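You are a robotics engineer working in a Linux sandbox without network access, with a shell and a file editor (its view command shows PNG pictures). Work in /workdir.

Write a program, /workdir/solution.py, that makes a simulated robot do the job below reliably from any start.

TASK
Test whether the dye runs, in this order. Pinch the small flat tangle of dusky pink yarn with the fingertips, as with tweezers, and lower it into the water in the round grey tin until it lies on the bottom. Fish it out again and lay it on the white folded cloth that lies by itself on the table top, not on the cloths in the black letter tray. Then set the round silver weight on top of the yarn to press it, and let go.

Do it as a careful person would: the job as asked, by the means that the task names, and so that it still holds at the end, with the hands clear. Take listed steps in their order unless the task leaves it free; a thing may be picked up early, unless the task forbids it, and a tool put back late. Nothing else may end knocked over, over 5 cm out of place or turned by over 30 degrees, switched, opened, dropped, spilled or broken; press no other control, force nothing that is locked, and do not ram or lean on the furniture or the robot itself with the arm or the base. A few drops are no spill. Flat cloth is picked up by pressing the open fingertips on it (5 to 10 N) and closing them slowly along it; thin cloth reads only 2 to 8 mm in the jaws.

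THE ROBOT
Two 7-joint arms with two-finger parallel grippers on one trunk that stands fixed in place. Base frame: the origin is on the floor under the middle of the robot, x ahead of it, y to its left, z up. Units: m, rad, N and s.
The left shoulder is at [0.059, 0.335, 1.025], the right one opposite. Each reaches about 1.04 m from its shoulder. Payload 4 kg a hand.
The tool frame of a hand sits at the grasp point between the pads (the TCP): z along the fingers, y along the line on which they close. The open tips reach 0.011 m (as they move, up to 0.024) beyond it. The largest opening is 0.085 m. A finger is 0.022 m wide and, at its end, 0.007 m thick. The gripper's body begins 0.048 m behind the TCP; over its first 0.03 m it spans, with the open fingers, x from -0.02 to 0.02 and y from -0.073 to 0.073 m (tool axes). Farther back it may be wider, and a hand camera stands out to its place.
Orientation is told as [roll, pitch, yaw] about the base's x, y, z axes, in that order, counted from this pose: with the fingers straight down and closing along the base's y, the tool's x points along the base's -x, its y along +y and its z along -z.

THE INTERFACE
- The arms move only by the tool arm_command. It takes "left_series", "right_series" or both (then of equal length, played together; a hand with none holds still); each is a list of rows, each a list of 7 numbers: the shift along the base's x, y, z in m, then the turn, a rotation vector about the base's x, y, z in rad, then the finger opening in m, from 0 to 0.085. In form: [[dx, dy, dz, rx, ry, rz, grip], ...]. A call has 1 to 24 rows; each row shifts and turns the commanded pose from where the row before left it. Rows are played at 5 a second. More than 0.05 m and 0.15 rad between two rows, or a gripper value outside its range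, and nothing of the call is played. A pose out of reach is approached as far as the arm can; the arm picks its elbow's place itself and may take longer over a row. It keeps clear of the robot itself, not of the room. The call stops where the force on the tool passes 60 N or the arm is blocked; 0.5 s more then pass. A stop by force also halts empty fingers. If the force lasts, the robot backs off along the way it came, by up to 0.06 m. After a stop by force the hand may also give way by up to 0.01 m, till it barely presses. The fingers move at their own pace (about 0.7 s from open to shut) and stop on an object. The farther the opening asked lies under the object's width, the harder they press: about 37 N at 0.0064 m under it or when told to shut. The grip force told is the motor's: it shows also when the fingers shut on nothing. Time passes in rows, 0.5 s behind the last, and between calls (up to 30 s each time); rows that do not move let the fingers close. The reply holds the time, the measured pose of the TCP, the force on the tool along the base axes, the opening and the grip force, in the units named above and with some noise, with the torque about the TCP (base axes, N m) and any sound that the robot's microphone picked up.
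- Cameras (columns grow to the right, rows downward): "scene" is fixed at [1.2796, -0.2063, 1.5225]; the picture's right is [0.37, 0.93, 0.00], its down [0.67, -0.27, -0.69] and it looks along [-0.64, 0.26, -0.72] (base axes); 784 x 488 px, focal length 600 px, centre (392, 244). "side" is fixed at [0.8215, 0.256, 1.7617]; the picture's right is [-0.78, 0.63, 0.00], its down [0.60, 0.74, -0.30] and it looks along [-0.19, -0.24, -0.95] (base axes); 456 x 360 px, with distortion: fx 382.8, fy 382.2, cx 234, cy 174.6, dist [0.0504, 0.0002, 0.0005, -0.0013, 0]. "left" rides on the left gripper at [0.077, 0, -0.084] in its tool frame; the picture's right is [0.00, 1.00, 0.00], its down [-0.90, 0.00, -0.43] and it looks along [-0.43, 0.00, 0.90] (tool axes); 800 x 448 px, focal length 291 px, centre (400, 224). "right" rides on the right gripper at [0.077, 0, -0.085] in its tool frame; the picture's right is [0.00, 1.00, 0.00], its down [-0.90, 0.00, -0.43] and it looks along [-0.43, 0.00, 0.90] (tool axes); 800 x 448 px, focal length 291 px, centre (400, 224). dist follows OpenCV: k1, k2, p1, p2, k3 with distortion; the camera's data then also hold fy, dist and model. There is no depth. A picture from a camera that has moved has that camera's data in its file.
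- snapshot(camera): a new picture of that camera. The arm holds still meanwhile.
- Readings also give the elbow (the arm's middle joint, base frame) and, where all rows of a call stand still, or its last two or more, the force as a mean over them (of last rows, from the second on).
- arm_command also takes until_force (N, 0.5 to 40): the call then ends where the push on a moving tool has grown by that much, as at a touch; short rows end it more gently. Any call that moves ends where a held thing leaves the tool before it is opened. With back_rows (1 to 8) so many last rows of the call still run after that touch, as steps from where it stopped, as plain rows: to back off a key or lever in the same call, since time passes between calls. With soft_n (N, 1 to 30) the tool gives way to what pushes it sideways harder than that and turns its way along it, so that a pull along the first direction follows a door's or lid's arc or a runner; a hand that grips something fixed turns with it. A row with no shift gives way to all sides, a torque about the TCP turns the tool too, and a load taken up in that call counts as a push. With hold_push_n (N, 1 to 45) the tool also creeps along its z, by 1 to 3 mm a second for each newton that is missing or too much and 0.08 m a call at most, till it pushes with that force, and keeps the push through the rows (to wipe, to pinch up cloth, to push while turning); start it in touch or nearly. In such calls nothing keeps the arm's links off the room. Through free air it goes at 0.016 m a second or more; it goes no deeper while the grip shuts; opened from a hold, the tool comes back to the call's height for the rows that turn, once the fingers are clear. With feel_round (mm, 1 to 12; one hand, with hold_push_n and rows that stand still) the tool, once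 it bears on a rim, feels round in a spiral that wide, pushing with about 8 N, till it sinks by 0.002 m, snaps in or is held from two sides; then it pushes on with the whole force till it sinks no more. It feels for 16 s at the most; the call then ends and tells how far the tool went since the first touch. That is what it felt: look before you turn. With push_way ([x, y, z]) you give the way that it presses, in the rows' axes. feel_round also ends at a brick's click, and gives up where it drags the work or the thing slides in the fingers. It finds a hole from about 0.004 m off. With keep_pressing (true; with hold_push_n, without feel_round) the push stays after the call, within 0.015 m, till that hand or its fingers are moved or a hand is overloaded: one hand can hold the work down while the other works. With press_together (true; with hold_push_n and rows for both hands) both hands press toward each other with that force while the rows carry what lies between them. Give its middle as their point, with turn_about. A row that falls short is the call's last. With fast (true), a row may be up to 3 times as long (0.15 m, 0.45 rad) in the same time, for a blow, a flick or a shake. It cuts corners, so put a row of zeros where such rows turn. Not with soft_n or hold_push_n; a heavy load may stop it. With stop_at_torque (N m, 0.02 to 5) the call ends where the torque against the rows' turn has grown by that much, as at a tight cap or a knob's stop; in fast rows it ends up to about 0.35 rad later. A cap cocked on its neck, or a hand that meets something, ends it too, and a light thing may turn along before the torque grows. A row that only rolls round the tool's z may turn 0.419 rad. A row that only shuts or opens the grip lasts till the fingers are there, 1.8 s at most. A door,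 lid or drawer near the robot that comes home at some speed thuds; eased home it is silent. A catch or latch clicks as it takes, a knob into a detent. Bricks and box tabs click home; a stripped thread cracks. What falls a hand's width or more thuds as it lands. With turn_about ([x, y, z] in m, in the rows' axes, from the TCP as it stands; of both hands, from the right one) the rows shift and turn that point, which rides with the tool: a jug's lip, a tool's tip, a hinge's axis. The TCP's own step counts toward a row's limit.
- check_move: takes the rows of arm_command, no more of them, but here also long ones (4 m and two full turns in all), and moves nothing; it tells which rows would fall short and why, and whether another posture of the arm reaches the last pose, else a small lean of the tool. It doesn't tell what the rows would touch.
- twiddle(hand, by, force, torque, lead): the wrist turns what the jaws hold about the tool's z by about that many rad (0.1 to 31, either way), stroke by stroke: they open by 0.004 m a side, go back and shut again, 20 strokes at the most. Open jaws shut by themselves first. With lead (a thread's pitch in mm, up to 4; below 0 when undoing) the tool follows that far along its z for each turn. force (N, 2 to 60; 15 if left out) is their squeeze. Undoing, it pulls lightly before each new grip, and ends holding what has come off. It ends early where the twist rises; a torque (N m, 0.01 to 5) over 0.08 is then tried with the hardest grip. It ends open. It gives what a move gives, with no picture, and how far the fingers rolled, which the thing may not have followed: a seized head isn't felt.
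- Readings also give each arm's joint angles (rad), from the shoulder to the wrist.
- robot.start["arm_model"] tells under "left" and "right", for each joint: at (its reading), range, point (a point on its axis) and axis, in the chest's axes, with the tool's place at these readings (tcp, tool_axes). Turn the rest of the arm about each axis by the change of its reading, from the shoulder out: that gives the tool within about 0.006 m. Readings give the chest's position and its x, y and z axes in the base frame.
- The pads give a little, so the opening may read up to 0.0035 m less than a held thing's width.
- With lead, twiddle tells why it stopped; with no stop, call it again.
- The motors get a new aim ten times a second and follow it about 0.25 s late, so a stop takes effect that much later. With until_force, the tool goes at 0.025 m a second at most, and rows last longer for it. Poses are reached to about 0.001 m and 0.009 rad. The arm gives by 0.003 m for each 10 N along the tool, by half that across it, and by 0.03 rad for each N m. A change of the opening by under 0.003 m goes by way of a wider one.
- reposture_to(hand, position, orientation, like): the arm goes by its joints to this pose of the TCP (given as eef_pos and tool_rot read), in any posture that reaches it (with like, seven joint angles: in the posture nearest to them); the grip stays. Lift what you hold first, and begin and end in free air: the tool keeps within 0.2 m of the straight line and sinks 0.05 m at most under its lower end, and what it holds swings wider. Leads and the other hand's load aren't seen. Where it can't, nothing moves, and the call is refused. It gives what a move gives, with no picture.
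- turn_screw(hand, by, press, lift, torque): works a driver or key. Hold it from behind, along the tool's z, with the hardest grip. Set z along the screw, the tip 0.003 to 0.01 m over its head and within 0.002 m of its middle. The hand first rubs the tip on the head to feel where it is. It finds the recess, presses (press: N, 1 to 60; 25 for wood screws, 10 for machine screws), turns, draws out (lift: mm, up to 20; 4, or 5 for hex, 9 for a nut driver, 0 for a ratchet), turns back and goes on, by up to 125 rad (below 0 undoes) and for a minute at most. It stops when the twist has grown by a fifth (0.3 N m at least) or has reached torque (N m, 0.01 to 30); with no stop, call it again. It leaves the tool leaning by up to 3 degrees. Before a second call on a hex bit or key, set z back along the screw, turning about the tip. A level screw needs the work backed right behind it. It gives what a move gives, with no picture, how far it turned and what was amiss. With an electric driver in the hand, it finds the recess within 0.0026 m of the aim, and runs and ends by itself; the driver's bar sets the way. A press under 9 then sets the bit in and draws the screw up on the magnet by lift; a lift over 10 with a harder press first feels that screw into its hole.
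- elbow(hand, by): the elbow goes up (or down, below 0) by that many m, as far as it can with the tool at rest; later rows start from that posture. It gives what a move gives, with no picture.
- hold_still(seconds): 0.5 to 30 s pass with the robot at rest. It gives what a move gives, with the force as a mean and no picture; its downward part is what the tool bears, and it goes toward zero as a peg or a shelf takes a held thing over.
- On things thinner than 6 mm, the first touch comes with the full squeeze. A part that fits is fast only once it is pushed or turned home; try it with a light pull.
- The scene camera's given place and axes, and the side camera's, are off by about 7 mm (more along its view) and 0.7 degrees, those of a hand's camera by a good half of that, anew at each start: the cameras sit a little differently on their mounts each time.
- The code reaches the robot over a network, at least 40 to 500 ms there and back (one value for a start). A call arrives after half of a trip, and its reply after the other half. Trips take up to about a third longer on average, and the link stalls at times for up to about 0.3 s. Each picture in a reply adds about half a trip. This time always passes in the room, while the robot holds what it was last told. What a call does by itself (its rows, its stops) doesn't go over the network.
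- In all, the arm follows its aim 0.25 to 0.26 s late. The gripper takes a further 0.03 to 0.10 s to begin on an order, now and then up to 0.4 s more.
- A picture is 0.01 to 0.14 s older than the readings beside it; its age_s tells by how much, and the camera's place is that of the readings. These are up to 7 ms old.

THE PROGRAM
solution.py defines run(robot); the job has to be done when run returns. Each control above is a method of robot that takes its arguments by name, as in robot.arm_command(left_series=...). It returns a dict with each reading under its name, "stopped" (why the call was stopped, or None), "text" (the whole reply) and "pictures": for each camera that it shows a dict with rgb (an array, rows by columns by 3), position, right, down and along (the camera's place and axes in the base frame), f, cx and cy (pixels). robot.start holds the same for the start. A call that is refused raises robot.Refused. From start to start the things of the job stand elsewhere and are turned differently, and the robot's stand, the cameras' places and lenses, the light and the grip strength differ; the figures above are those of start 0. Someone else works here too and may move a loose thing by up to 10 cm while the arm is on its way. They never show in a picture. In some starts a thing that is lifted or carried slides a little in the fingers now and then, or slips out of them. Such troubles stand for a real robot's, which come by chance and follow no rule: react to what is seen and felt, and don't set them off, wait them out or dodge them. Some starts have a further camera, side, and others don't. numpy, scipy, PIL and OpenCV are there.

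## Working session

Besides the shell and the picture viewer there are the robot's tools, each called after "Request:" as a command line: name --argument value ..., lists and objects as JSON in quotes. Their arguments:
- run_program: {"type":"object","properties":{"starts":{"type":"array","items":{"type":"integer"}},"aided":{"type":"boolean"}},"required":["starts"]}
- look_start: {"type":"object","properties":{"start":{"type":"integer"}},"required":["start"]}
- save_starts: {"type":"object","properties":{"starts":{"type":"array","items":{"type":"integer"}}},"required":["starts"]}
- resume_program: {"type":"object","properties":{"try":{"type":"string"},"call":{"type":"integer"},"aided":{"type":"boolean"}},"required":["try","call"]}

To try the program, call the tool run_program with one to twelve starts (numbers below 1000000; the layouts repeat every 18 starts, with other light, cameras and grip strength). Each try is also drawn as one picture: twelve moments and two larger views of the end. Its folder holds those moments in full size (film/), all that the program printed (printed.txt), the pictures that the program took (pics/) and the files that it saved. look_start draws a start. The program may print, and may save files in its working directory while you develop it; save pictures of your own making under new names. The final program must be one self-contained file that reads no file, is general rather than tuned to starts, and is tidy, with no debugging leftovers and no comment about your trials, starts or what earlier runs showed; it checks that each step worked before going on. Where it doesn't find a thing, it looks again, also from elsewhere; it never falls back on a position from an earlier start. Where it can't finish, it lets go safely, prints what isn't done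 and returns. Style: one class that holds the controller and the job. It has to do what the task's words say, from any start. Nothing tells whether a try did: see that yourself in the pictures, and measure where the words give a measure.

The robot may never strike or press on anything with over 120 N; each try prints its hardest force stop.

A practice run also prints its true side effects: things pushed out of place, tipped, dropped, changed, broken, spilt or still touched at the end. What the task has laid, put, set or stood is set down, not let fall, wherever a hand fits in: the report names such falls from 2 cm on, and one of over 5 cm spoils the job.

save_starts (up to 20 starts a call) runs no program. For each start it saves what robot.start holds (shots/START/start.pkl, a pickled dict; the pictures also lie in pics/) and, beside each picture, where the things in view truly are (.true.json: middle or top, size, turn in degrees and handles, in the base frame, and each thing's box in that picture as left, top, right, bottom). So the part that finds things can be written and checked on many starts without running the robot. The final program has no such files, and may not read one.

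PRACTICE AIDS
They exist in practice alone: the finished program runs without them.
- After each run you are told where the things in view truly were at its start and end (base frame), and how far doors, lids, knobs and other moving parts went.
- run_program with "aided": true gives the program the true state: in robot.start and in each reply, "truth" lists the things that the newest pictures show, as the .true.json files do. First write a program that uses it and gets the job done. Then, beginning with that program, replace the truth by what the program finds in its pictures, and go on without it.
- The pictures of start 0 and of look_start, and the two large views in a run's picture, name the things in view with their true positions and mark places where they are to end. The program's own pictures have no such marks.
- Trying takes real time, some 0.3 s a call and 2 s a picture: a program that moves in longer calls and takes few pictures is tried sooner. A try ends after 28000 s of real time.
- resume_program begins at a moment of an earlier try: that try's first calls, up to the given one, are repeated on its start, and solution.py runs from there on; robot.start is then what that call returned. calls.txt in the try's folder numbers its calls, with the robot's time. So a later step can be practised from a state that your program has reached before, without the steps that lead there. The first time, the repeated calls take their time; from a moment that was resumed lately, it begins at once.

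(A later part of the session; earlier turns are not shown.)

View /workdir/view/scene_0.png

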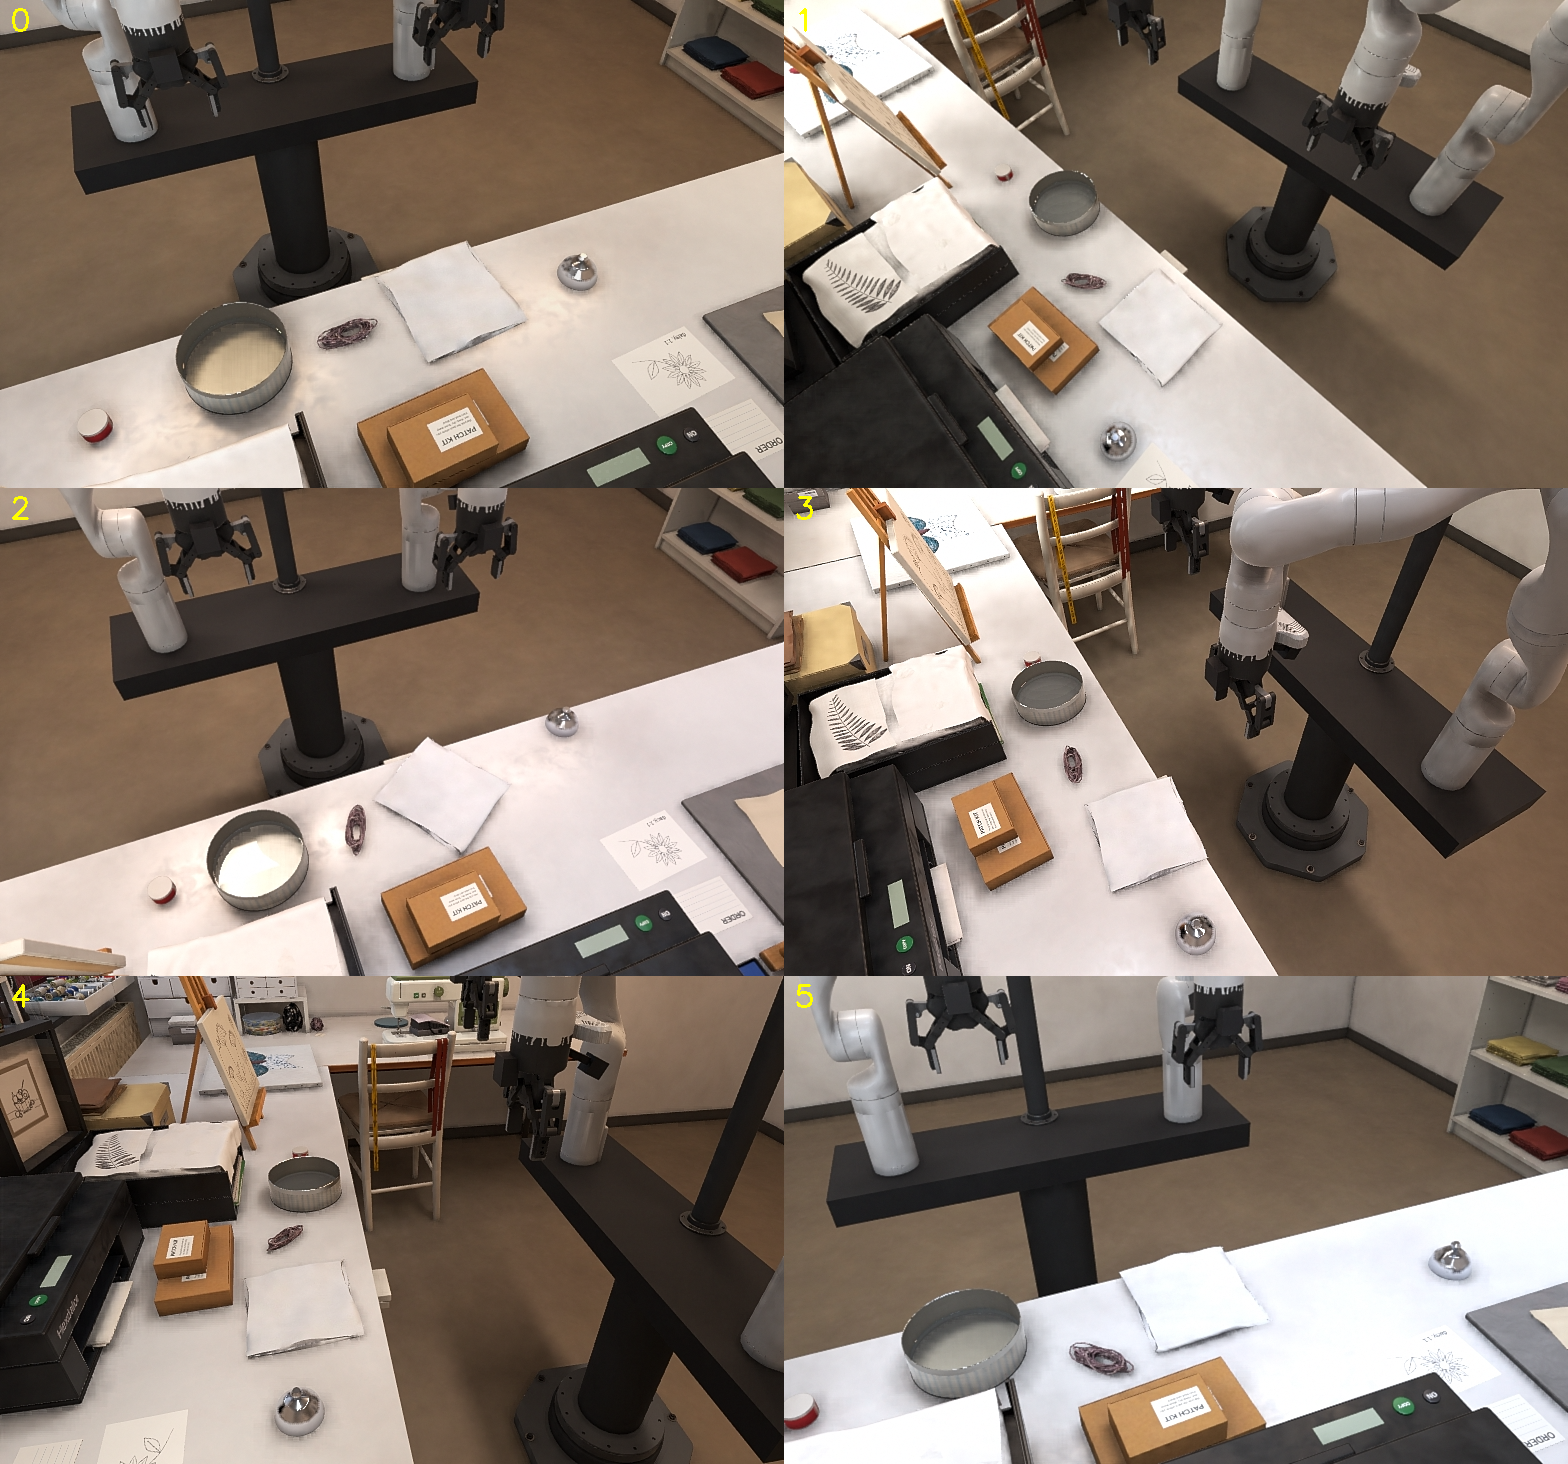

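View /workdir/view/scene_1.png

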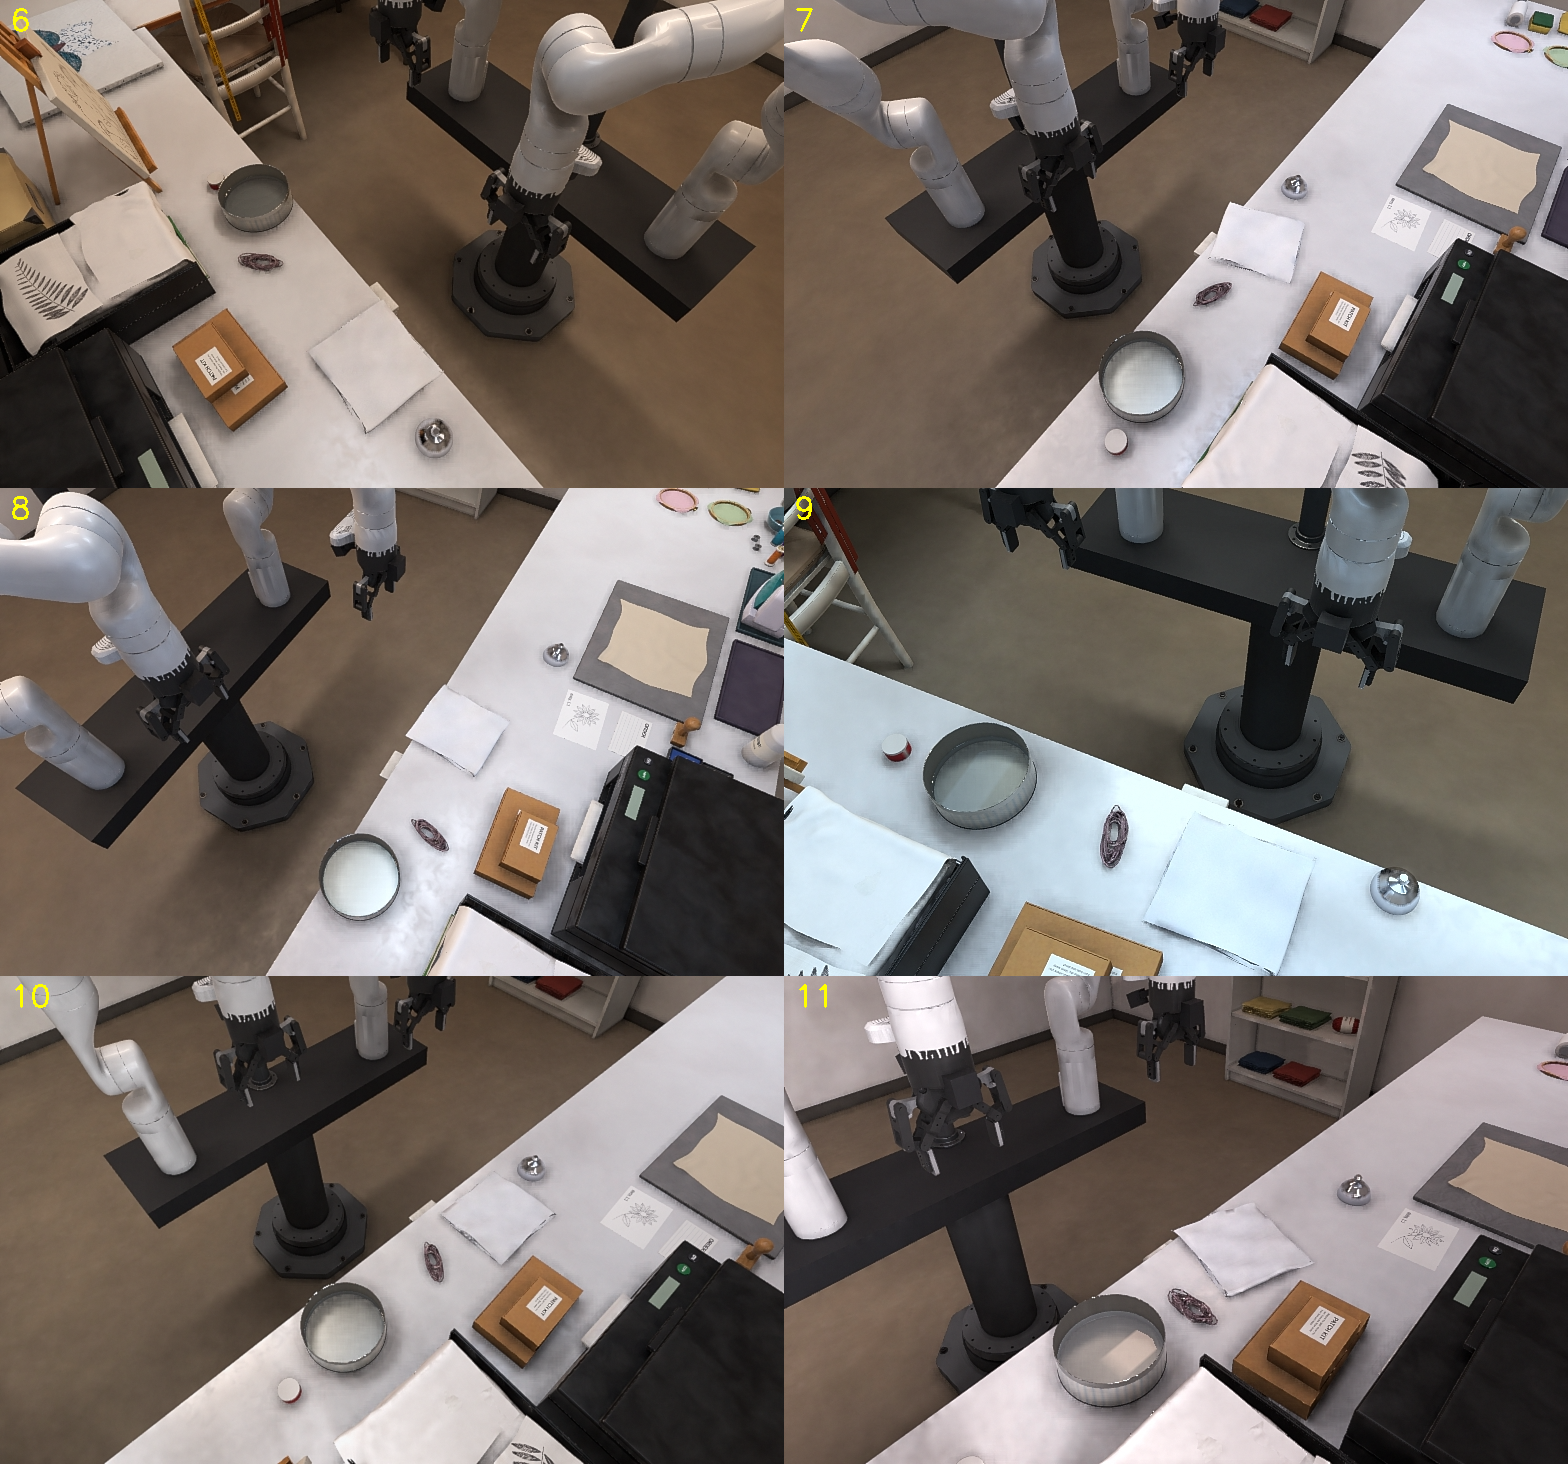

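View /workdir/view/scene_2.png

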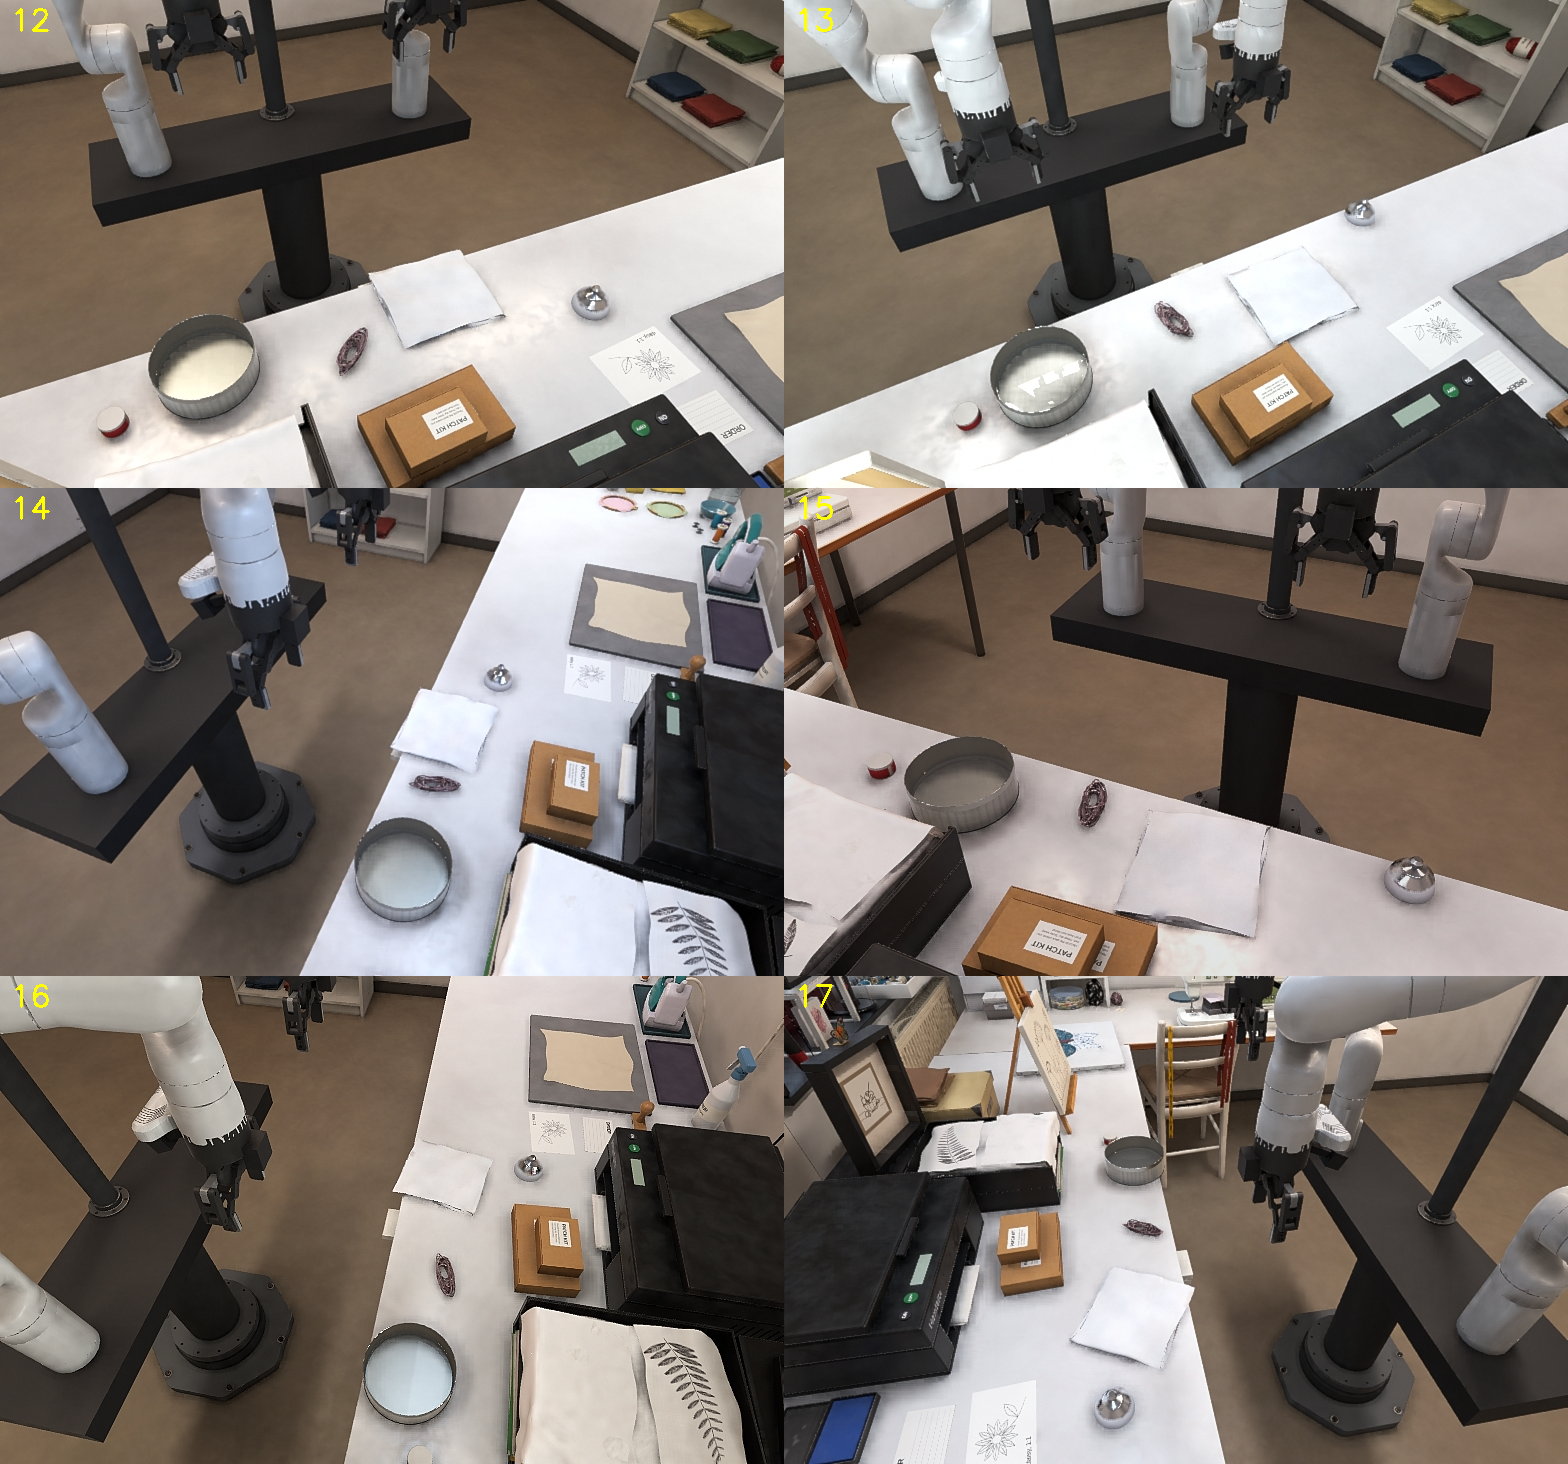

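```bash
cd /workdir; cat > dev/explore1.py <<'E'
import numpy as np, pickle
from scipy.spatial.transform import Rotation as Rot
R0=np.diag([-1.,1,-1])
class J:
    def __init__(s,robot):
        s.r=robot; s.st=robot.start; s.grip={'left':.085,'right':.085}; s.n=0; s.log=[]
    def pos(s,h): return np.array(s.st[h+'_eef_pos'])
    def rot(s,h): return Rot.from_euler('xyz',s.st[h+'_tool_rot'])
    def cmd(s,h,rows,**k):
        s.st=s.r.arm_command(**{h+'_series':[list(map(float,r)) for r in rows]},**k)
        print(h,k,'t',s.st['time'],s.st[h+'_eef_pos'],s.st[h+'_tool_rot'],'F',s.st[h+'_wrist_force'],'T',s.st[h+'_wrist_torque'],'w',s.st[h+'_width'],s.st[h+'_grip_force'],s.st['stopped'],list(s.st.get('pictures',{})))
        return s.st
    def move(s,h,p,rpy=(0,0,0),step=.04,grip=None,**k):
        if grip is not None: s.grip[h]=grip
        d=np.array(p)-s.pos(h); w=(Rot.from_euler('xyz',rpy)*s.rot(h).inv()).as_rotvec()
        n=int(max(1,np.ceil(np.linalg.norm(d)/step),np.ceil(np.linalg.norm(w)/.14)))
        rows=[[*(d/n),*(w/n),s.grip[h]]]*n
        for i in range(0,n,24):
            s.cmd(h,rows[i:i+24],**k)
            if s.st['stopped']: break
    def g(s,h,w):
        s.grip[h]=w; s.cmd(h,[[0]*6+[w]])
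    def snap(s,c,name):
        r=s.r.snapshot(camera=c); s.log.append((name,c,r)); return r
def run(robot):
    j=J(robot); T={t['name']:t for t in robot.start['truth']}
    print(robot.start['truth'])
    y=np.array(T['yarn tangle']['centre']); w=np.array(T['pattern weight']['centre']); t=np.array(T['striped tin']['centre']); c=np.array(T['folded cotton']['centre'])
    j.move('left',[w[0]-.02,w[1],.95]); print(j.st['text']); print(j.st.keys())
    r=j.snap('left','w_high'); print(r['text'],r.keys())
    j.move('left',[w[0]-.0,w[1],.85]); j.snap('left','w_low')
    j.move('left',[w[0]-.09,w[1],.82],(0,-.7,0)); j.snap('left','w_side')
    j.move('left',[c[0],c[1]+.02,.98]); j.snap('left','c_high')
    j.move('left',[.55,.3,1.0])
    j.move('right',[t[0],t[1],.93]); j.snap('right','t_high')
    j.move('right',[y[0],y[1],.9]); j.snap('right','y_high')
    j.move('right',[y[0],y[1],.81]); j.snap('right','y_low')
    j.move('right',[y[0],y[1],.81],(0,0,1.57)); j.snap('right','y_low2')
    j.g('right',.06)
    j.move('right',[y[0],y[1],.775],(0,0,1.57))
    j.move('right',[y[0],y[1],.74],(0,0,1.57),step=.003,until_force=3)
    print(j.st['text'])
    j.snap('right','y_down')
    p=j.pos('right')
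    j.cmd('right',[[0,0,.004,0,0,0,.06]])
    for g in (.05,.04,.035,.03,.025,.02,0):
        j.g('right',g)
    j.snap('right','y_grip')
    j.move('right',[y[0],y[1],.85],(0,0,1.57),step=.02)
    j.snap('right','y_up'); j.snap('scene','y_up_s')
    print(j.st['truth'])
    pickle.dump(j.log,open('log.pkl','wb'))
E
cp dev/explore1.py solution.py
```

```text
(no output)
```

Request:
run_program --starts '[0]' --aided true

```text
start 0: the program ran to its end; ended at 56 s after 34 calls; force stops 0; side effects: none; picture: runs/002_start0/film.png
truly, at the start (base frame, m): yarn tangle middle [0.749, -0.071, 0.746], turned 3.0 degrees; striped tin middle [0.741, -0.245, 0.767], turned -63.0 degrees; folded cotton middle [0.744, 0.109, 0.745], turned 4.0 degrees; pattern weight middle [0.778, 0.335, 0.766], turned 144.0 degrees
truly, at the end (base frame, m): yarn tangle middle [0.749, -0.071, 0.746], turned 3.0 degrees; striped tin middle [0.741, -0.245, 0.767], turned -63.0 degrees; folded cotton middle [0.744, 0.109, 0.745], turned 4.0 degrees; pattern weight middle [0.778, 0.335, 0.766], turned 144.0 degrees; mailing box middle [0.965, -0.01, 0.758], turned -86.0 degrees; small mailing box middle [0.985, -0.022, 0.793], turned -87.0 degrees; calico piece middle [0.978, -0.326, 0.854], its own corners [[0.911, -0.2, 0.816], [0.91, -0.438, 0.806], [1.069, -0.444, 0.856], [1.076, -0.21, 0.86]], 78% lying open; pin pot middle [0.77, -0.45, 0.752], turned -90.0 degrees; folded calico middle [1.05, -0.313, 0.828], turned -89.0 degrees; folded calico middle [1.058, -0.313, 0.849], turned -91.0 degrees; green folder middle [1.056, -0.313, 0.762], turned -90.0 degrees; folded calico middle [1.063, -0.313, 0.809], turned -90.0 degrees; sketch pad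 middle [1.062, -0.313, 0.773], turned -90.0 degrees; pattern pad middle [1.07, -0.313, 0.75], turned -90.0 degrees; upper letter tray middle [1.079, -0.313, 0.827], turned -90.0 degrees; lower letter tray middle [1.079, -0.313, 0.769], turned -90.0 degrees
truly, parts that move: copier power key slides from 0 (shut) to 2 (open) mm: -0 at the start, -0 to -0 on the way, -0 at the end; copy key slides from 0 (shut) to 2 (open) mm: -0 at the start, -0 to -0 on the way, -0 at the end
2, 0.0] w 0.0001 27.2 None []
[{'name': 'yarn tangle', 'centre': [0.749, -0.071, 0.746], 'size': [0.036, 0.1, 0.013], 'yaw': 3.0, 'tilt': 0, 'foot_top_z': [0.74, 0.753]}, {'name': 'striped tin', 'centre': [0.741, -0.245, 0.767], 'size': [0.16, 0.16, 0.055], 'yaw': -63.0, 'tilt': 0, 'foot_top_z': [0.74, 0.795]}, {'name': 'folded cotton', 'centre': [0.744, 0.109, 0.745], 'size': [0.204, 0.178, 0.011], 'yaw': 4.0, 'tilt': 0, 'foot_top_z': [0.74, 0.751]}, {'name': 'pattern weight', 'centre': [0.778, 0.335, 0.766], 'size': [0.068, 0.068, 0.052], 'yaw': 144.0, 'tilt': 0, 'foot_top_z': [0.74, 0.792]}, {'name': 'mailing box', 'centre': [0.965, -0.01, 0.758], 'size': [0.2, 0.12, 0.036], 'yaw': -86.0, 'tilt': 0, 'foot_top_z': [0.74, 0.776]}, {'name': 'small mailing box', 'centre': [0.985, -0.022, 0.793], 'size': [0.12, 0.08, 0.034], 'yaw': -87.0, 'tilt': 0, 'foot_top_z': [0.776, 0.81]}, {'name': 'calico piece', 'centre': [0.978, -0.326, 0.854], 'corners': [[1.076, -0.21, 0.86], [0.911, -0.2, 0.816], [0.908, -0.442, 0.83], [1.069, -0.444, 0.856]], 'top_z': 0.866, 'own_corners': [[0.911, -0.2, 0.816], [0.91, -0.438, 0.806], [1.069, -0.444, 0.856], [1.076, -0.21, 0.86]], 'lies_open': 0.78}, {'name': 'pin pot', 'centre': [0.77, -0.45, 0.752], 'size': [0.04, 0.04, 0.024], 'yaw': -90.0, 'tilt': 0, 'foot_top_z':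 [0.74, 0.764]}, {'name': 'folded calico', 'centre': [1.05, -0.313, 0.828], 'size': [0.222, 0.264, 0.022], 'yaw': -89.0, 'tilt': 0, 'foot_top_z': [0.817, 0.839]}, {'name': 'folded calico', 'centre': [1.058, -0.313, 0.849], 'size': [0.222, 0.264, 0.021], 'yaw': -91.0, 'tilt': 0, 'foot_top_z': [0.839, 0.86]}, {'name': 'green folder', 'centre': [1.056, -0.313, 0.762], 'size': [0.215, 0.3, 0.009], 'yaw': -90.0, 'tilt': 0, 'foot_top_z': [0.758, 0.767]}, {'name': 'folded calico', 'centre': [1.063, -0.313, 0.809], 'size': [0.222, 0.264, 0.016], 'yaw': -90.0, 'tilt': 0, 'foot_top_z': [0.801, 0.817]}, {'name': 'sketch pad', 'centre': [1.062, -0.313, 0.773], 'size': [0.215, 0.3, 0.012], 'yaw': -90.0, 'tilt': 0, 'foot_top_z': [0.767, 0.779]}, {'name': 'pattern pad', 'centre': [1.07, -0.313, 0.75], 'size': [0.236, 0.3, 0.015], 'yaw': -90.0, 'tilt': 0, 'foot_top_z': [0.743, 0.758]}, {'name': 'upper letter tray', 'centre': [1.079, -0.313, 0.827], 'size': [0.266, 0.335, 0.058], 'yaw': -90.0, 'tilt': 0, 'foot_top_z': [0.798, 0.856]}, {'name': 'lower letter tray', 'centre': [1.079, -0.313, 0.769], 'size': [0.266, 0.335, 0.058], 'yaw': -90.0, 'tilt': 0, 'foot_top_z': [0.74, 0.798]}]
```

```bash
cd /workdir/runs/002_start0; ls . pics; cut -c1-330 printed.txt | grep -v "^\[{" | head -120
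```

```text
.:
calls.txt
film
film.png
log.pkl
pics
printed.txt
solution.py

pics:
000_left.json
000_left.png
000_right.json
000_right.png
000_scene.json
000_scene.png
000_side.json
000_side.png
002_left.json
002_left.png
005_left.json
005_left.png
007_left.json
007_left.png
010_left.json
010_left.png
014_right.json
014_right.png
016_right.json
016_right.png
019_right.json
019_right.png
022_right.json
022_right.png
028_right.json
028_right.png
039_right.json
039_right.png
041_right.json
041_right.png
042_scene.json
042_scene.png
left {} t 3.1 [0.7515, 0.3323, 0.9516] [0.0, 0.0, 0.0] F [-0.4, -0.3, 0.6] T [0.03, -0.01, 0.0] w 0.0853 0.0 None []
time: 3.1
left_eef_pos: [0.7515, 0.3323, 0.9516]
left_tool_rot: [0.0, 0.0, 0.0]
left_wrist_force: [-0.4, -0.3, 0.6]
left_wrist_torque: [0.03, -0.01, 0.0]
left_width: 0.0853
left_grip_force: 0.0
left_joint angles: [-0.063, 1.196, -0.787, 0.192, 0.745, 1.808, 3.063]
left_elbow: [0.4469, 0.3632, 1.1827]
left hand out of reach, approached as far as the arm can: row 8 (row 8: joint 7 at its end (1 is at the shoulder); short by 0.006 m and 0.0 rad)
right_eef_pos: [0.4959, -0.2226, 1.033]
right_tool_rot: [0.0, -0.002, 0.0]
right_wrist_force: [0.2, 0.0, -0.1]
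right_wrist_torque: [0.03, 0.02, 0.01]
right_width: 0.085
right_grip_force: 0.1
right_joint angles: [-0.407, 0.564, -1.089, 1.447, 0.499, 1.428, 2.454]
right_elbow: [0.2579, -0.4247, 1.3823]
left joints allow a turn about the tool's z of: [0.0, -6.109]
chest position: [-0.0, 0.0, 1.0248]
chest axes: [[1.0, 0.0, 0.0], [0.0, 1.0, 0.0], [0.0, 0.0, 1.0]]
dict_keys(['stopped', 'text', 'time', 'left_eef_pos', 'left_tool_rot', 'left_wrist_force', 'left_wrist_torque', 'left_width', 'left_grip_force', 'left_joint angles', 'left_elbow', 'left hand out of reach, approached as far as the arm can', 'right_eef_pos', 'right_tool_rot', 'right_wrist_force', 'right_wrist_torque', 'right_width
taken dict_keys(['stopped', 'text', 'taken', 'truth', 'pictures'])
left {} t 5.5 [0.7792, 0.3355, 0.8507] [0.0, 0.0, 0.0] F [0.8, 0.1, 0.7] T [-0.03, 0.03, 0.02] w 0.0853 0.2 None []
left {} t 10.0 [0.6882, 0.3353, 0.8182] [0.002, -0.702, 0.0] F [0.5, 0.4, -1.0] T [-0.01, 0.0, 0.0] w 0.0853 0.1 None []
left {} t 15.4 [0.74, 0.1438, 0.9681] [-0.005, -0.049, 0.002] F [0.1, 0.8, 0.7] T [0.02, 0.01, -0.02] w 0.0853 0.0 None []
left {} t 19.3 [0.5511, 0.299, 1.0014] [0.003, -0.007, 0.0] F [-0.3, 0.5, 0.2] T [0.01, 0.01, 0.01] w 0.0853 0.0 None []
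right {} t 22.1 [0.7423, -0.2456, 0.9317] [0.0, 0.0, 0.0] F [0.4, -0.3, -0.6] T [0.0, 0.02, 0.02] w 0.085 0.0 None []
right {} t 24.9 [0.7431, -0.1413, 0.9126] [0.0, -0.002, 0.0] F [-0.6, 0.3, -0.2] T [0.04, 0.02, -0.01] w 0.085 0.1 None []
right {} t 27.5 [0.7452, -0.0817, 0.8246] [0.002, -0.007, 0.002] F [1.2, 0.2, -0.8] T [0.02, 0.03, -0.02] w 0.085 0.1 None []
right {} t 33.4 [0.7454, -0.078, 0.8222] [0.0, -0.009, 0.316] F [-0.7, -0.1, 0.3] T [0.02, 0.0, 0.04] w 0.085 0.1 None []
right {} t 35.9 [0.7455, -0.0779, 0.8226] [-0.002, -0.01, 0.316] F [0.5, 0.5, 0.3] T [0.0, 0.0, 0.01] w 0.0602 0.0 None []
right {} t 37.1 [0.7455, -0.0779, 0.8226] [-0.002, -0.01, 0.316] F [-1.1, 0.3, 0.1] T [0.02, 0.03, 0.0] w 0.0602 0.0 None []
right {'until_force': 3} t 39.2 [0.7436, -0.0783, 0.8161] [-0.004, -0.012, 0.402] F [0.3, -0.2, 0.7] T [-0.01, 0.01, 0.02] w 0.0602 0.1 None []
right {'until_force': 3} t 40.5 [0.741, -0.0784, 0.813] [0.002, -0.019, 0.445] F [-0.1, 0.0, 0.1] T [-0.02, 0.0, -0.03] w 0.0602 0.1 None []
time: 40.5
left_eef_pos: [0.5511, 0.2992, 1.0015]
left_tool_rot: [0.003, -0.005, 0.0]
left_wrist_force: [0.4, -0.6, -0.2]
left_wrist_torque: [0.01, 0.03, 0.02]
left_width: 0.0853
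left_grip_force: 0.0
left_joint angles: [-0.497, 0.679, -1.045, 1.37, 0.588, 1.414, 2.606]
left_elbow: [0.2869, 0.4624, 1.3506]
right_eef_pos: [0.741, -0.0784, 0.813]
right_tool_rot: [0.002, -0.019, 0.445]
right_wrist_force: [-0.1, 0.0, 0.1]
right_wrist_torque: [-0.02, 0.0, -0.03]
right_width: 0.0602
right_grip_force: 0.1
right_joint angles: [0.255, 1.478, -1.789, 0.279, 1.756, 1.7, 3.058]
right_elbow: [0.4696, -0.2371, 1.0684]
right hand out of reach, approached as far as the arm can: row 2 (row 2: joint 7 at its end (1 is at the shoulder); short by 0.003 m and 0.052 rad)
right joints allow a turn about the tool's z of: [6.109, 0.0]
chest position: [-0.0, 0.0, 1.0248]
chest axes: [[1.0, 0.0, 0.0], [0.0, 1.0, 0.0], [0.0, 0.0, 1.0]]
right {} t 42.6 [0.7414, -0.0782, 0.8167] [0.002, -0.019, 0.445] F [0.0, 0.0, 0.3] T [-0.03, 0.02, -0.02] w 0.0602 0.2 None []
right {} t 44.0 [0.7414, -0.0785, 0.8169] [0.002, -0.019, 0.445] F [-0.4, -0.7, -1.3] T [0.0, 0.0, -0.01] w 0.0502 0.1 None []
right {} t 45.4 [0.7414, -0.0785, 0.8169] [0.002, -0.019, 0.445] F [-0.1, 0.3, 0.2] T [0.02, 0.0, -0.01] w 0.0406 0.0 None []
right {} t 46.8 [0.7414, -0.0785, 0.8169] [0.002, -0.019, 0.445] F [0.6, -1.0, -0.3] T [-0.03, 0.0, 0.02] w 0.0354 0.1 None []
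right {} t 48.0 [0.7414, -0.0785, 0.8169] [0.002, -0.019, 0.445] F [0.2, 0.4, -0.7] T [0.0, 0.01, 0.0] w 0.0301 0.1 None []
right {} t 49.5 [0.7414, -0.0785, 0.8169] [0.002, -0.019, 0.445] F [-0.9, 0.1, 0.0] T [-0.01, -0.01, 0.02] w 0.0251 0.0 None []
right {} t 50.9 [0.7414, -0.0785, 0.8169] [0.002, -0.019, 0.445] F [0.1, -0.2, 0.2] T [-0.02, 0.0, 0.03] w 0.0203 0.1 None []
right {} t 52.5 [0.7414, -0.0785, 0.8169] [0.002, -0.019, 0.445] F [-0.8, 0.0, -0.2] T [0.03, 0.01, -0.02] w 0.0001 28.0 None []
right {} t 54.5 [0.7406, -0.079, 0.8175] [-0.005, -0.025, 0.471] F [-0.1, -0.5, -0.3] T [0.01, 0.02, 0.0] w 0.0001 27.2 None []
```

```bash
cd /workdir; cat > dev/mont.py <<'E'
import sys,numpy as np,cv2
out=sys.argv[1]; cols=int(sys.argv[2]); w=int(sys.argv[3]); ims=[]
for f in sys.argv[4:]:
    crop=None
    if ':' in f: f,c=f.split(':'); crop=[int(x) for x in c.split(',')]
    im=cv2.imread(f)
    if crop: im=im[crop[1]:crop[3],crop[0]:crop[2]]
    im=cv2.resize(im,(w,int(im.shape[0]*w/im.shape[1])),interpolation=cv2.INTER_CUBIC if w>im.shape[1] else cv2.INTER_AREA)
    cv2.putText(im,'/'.join(f.split('/')[-3::2])[-28:-4],(4,14),0,.45,(0,255,255),1); ims.append(im)
h=max(i.shape[0] for i in ims); ims=[np.pad(i,((0,h-i.shape[0]),(0,0),(0,0))) for i in ims]
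while len(ims)%cols: ims.append(np.zeros_like(ims[0]))
cv2.imwrite(out,np.vstack([np.hstack(ims[i:i+cols]) for i in range(0,len(ims),cols)]))
E
P=runs/002_start0/pics; python3 dev/mont.py view/m.png 2 800 $P/005_left.png $P/007_left.png $P/010_left.png $P/014_right.png $P/019_right.png $P/039_right.png
```

```text
(no output)
```

View /workdir/view/m.png

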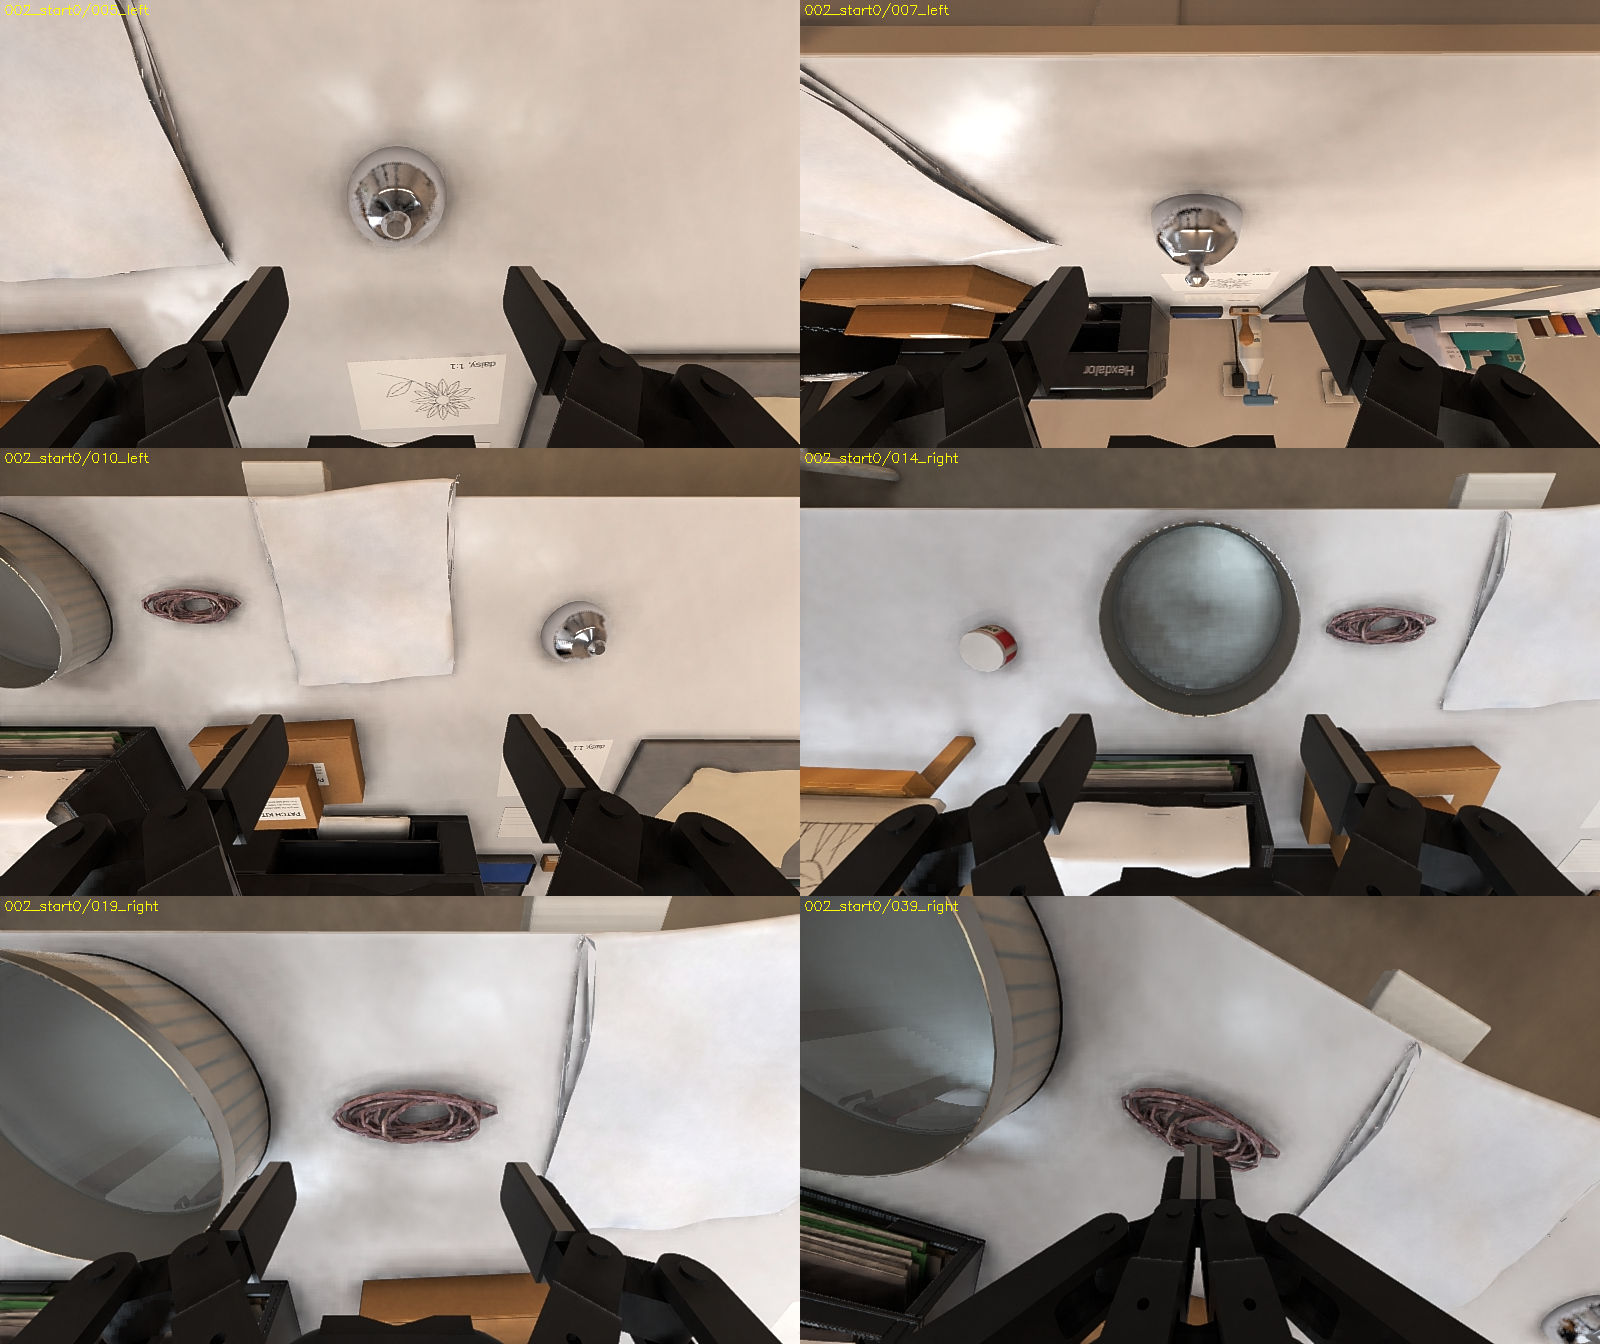

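```bash
cd /workdir; P=runs/002_start0/pics; python3 dev/mont.py view/m.png 3 520 $P/007_left.png:333,175,463,305 $P/005_left.png:332,132,462,262 $P/019_right.png:320,130,510,320; cat $P/007_left.json
```

```text
{"position": [0.5752, 0.335, 0.8327], "right": [0.0004, 1.0, 0.0013], "down": [0.4125, -0.0014, 0.9109], "along": [0.9109, 0.0001, -0.4125], "f": 290.6, "cx": 400.0, "cy": 224.0, "age_s": 0.037}
```

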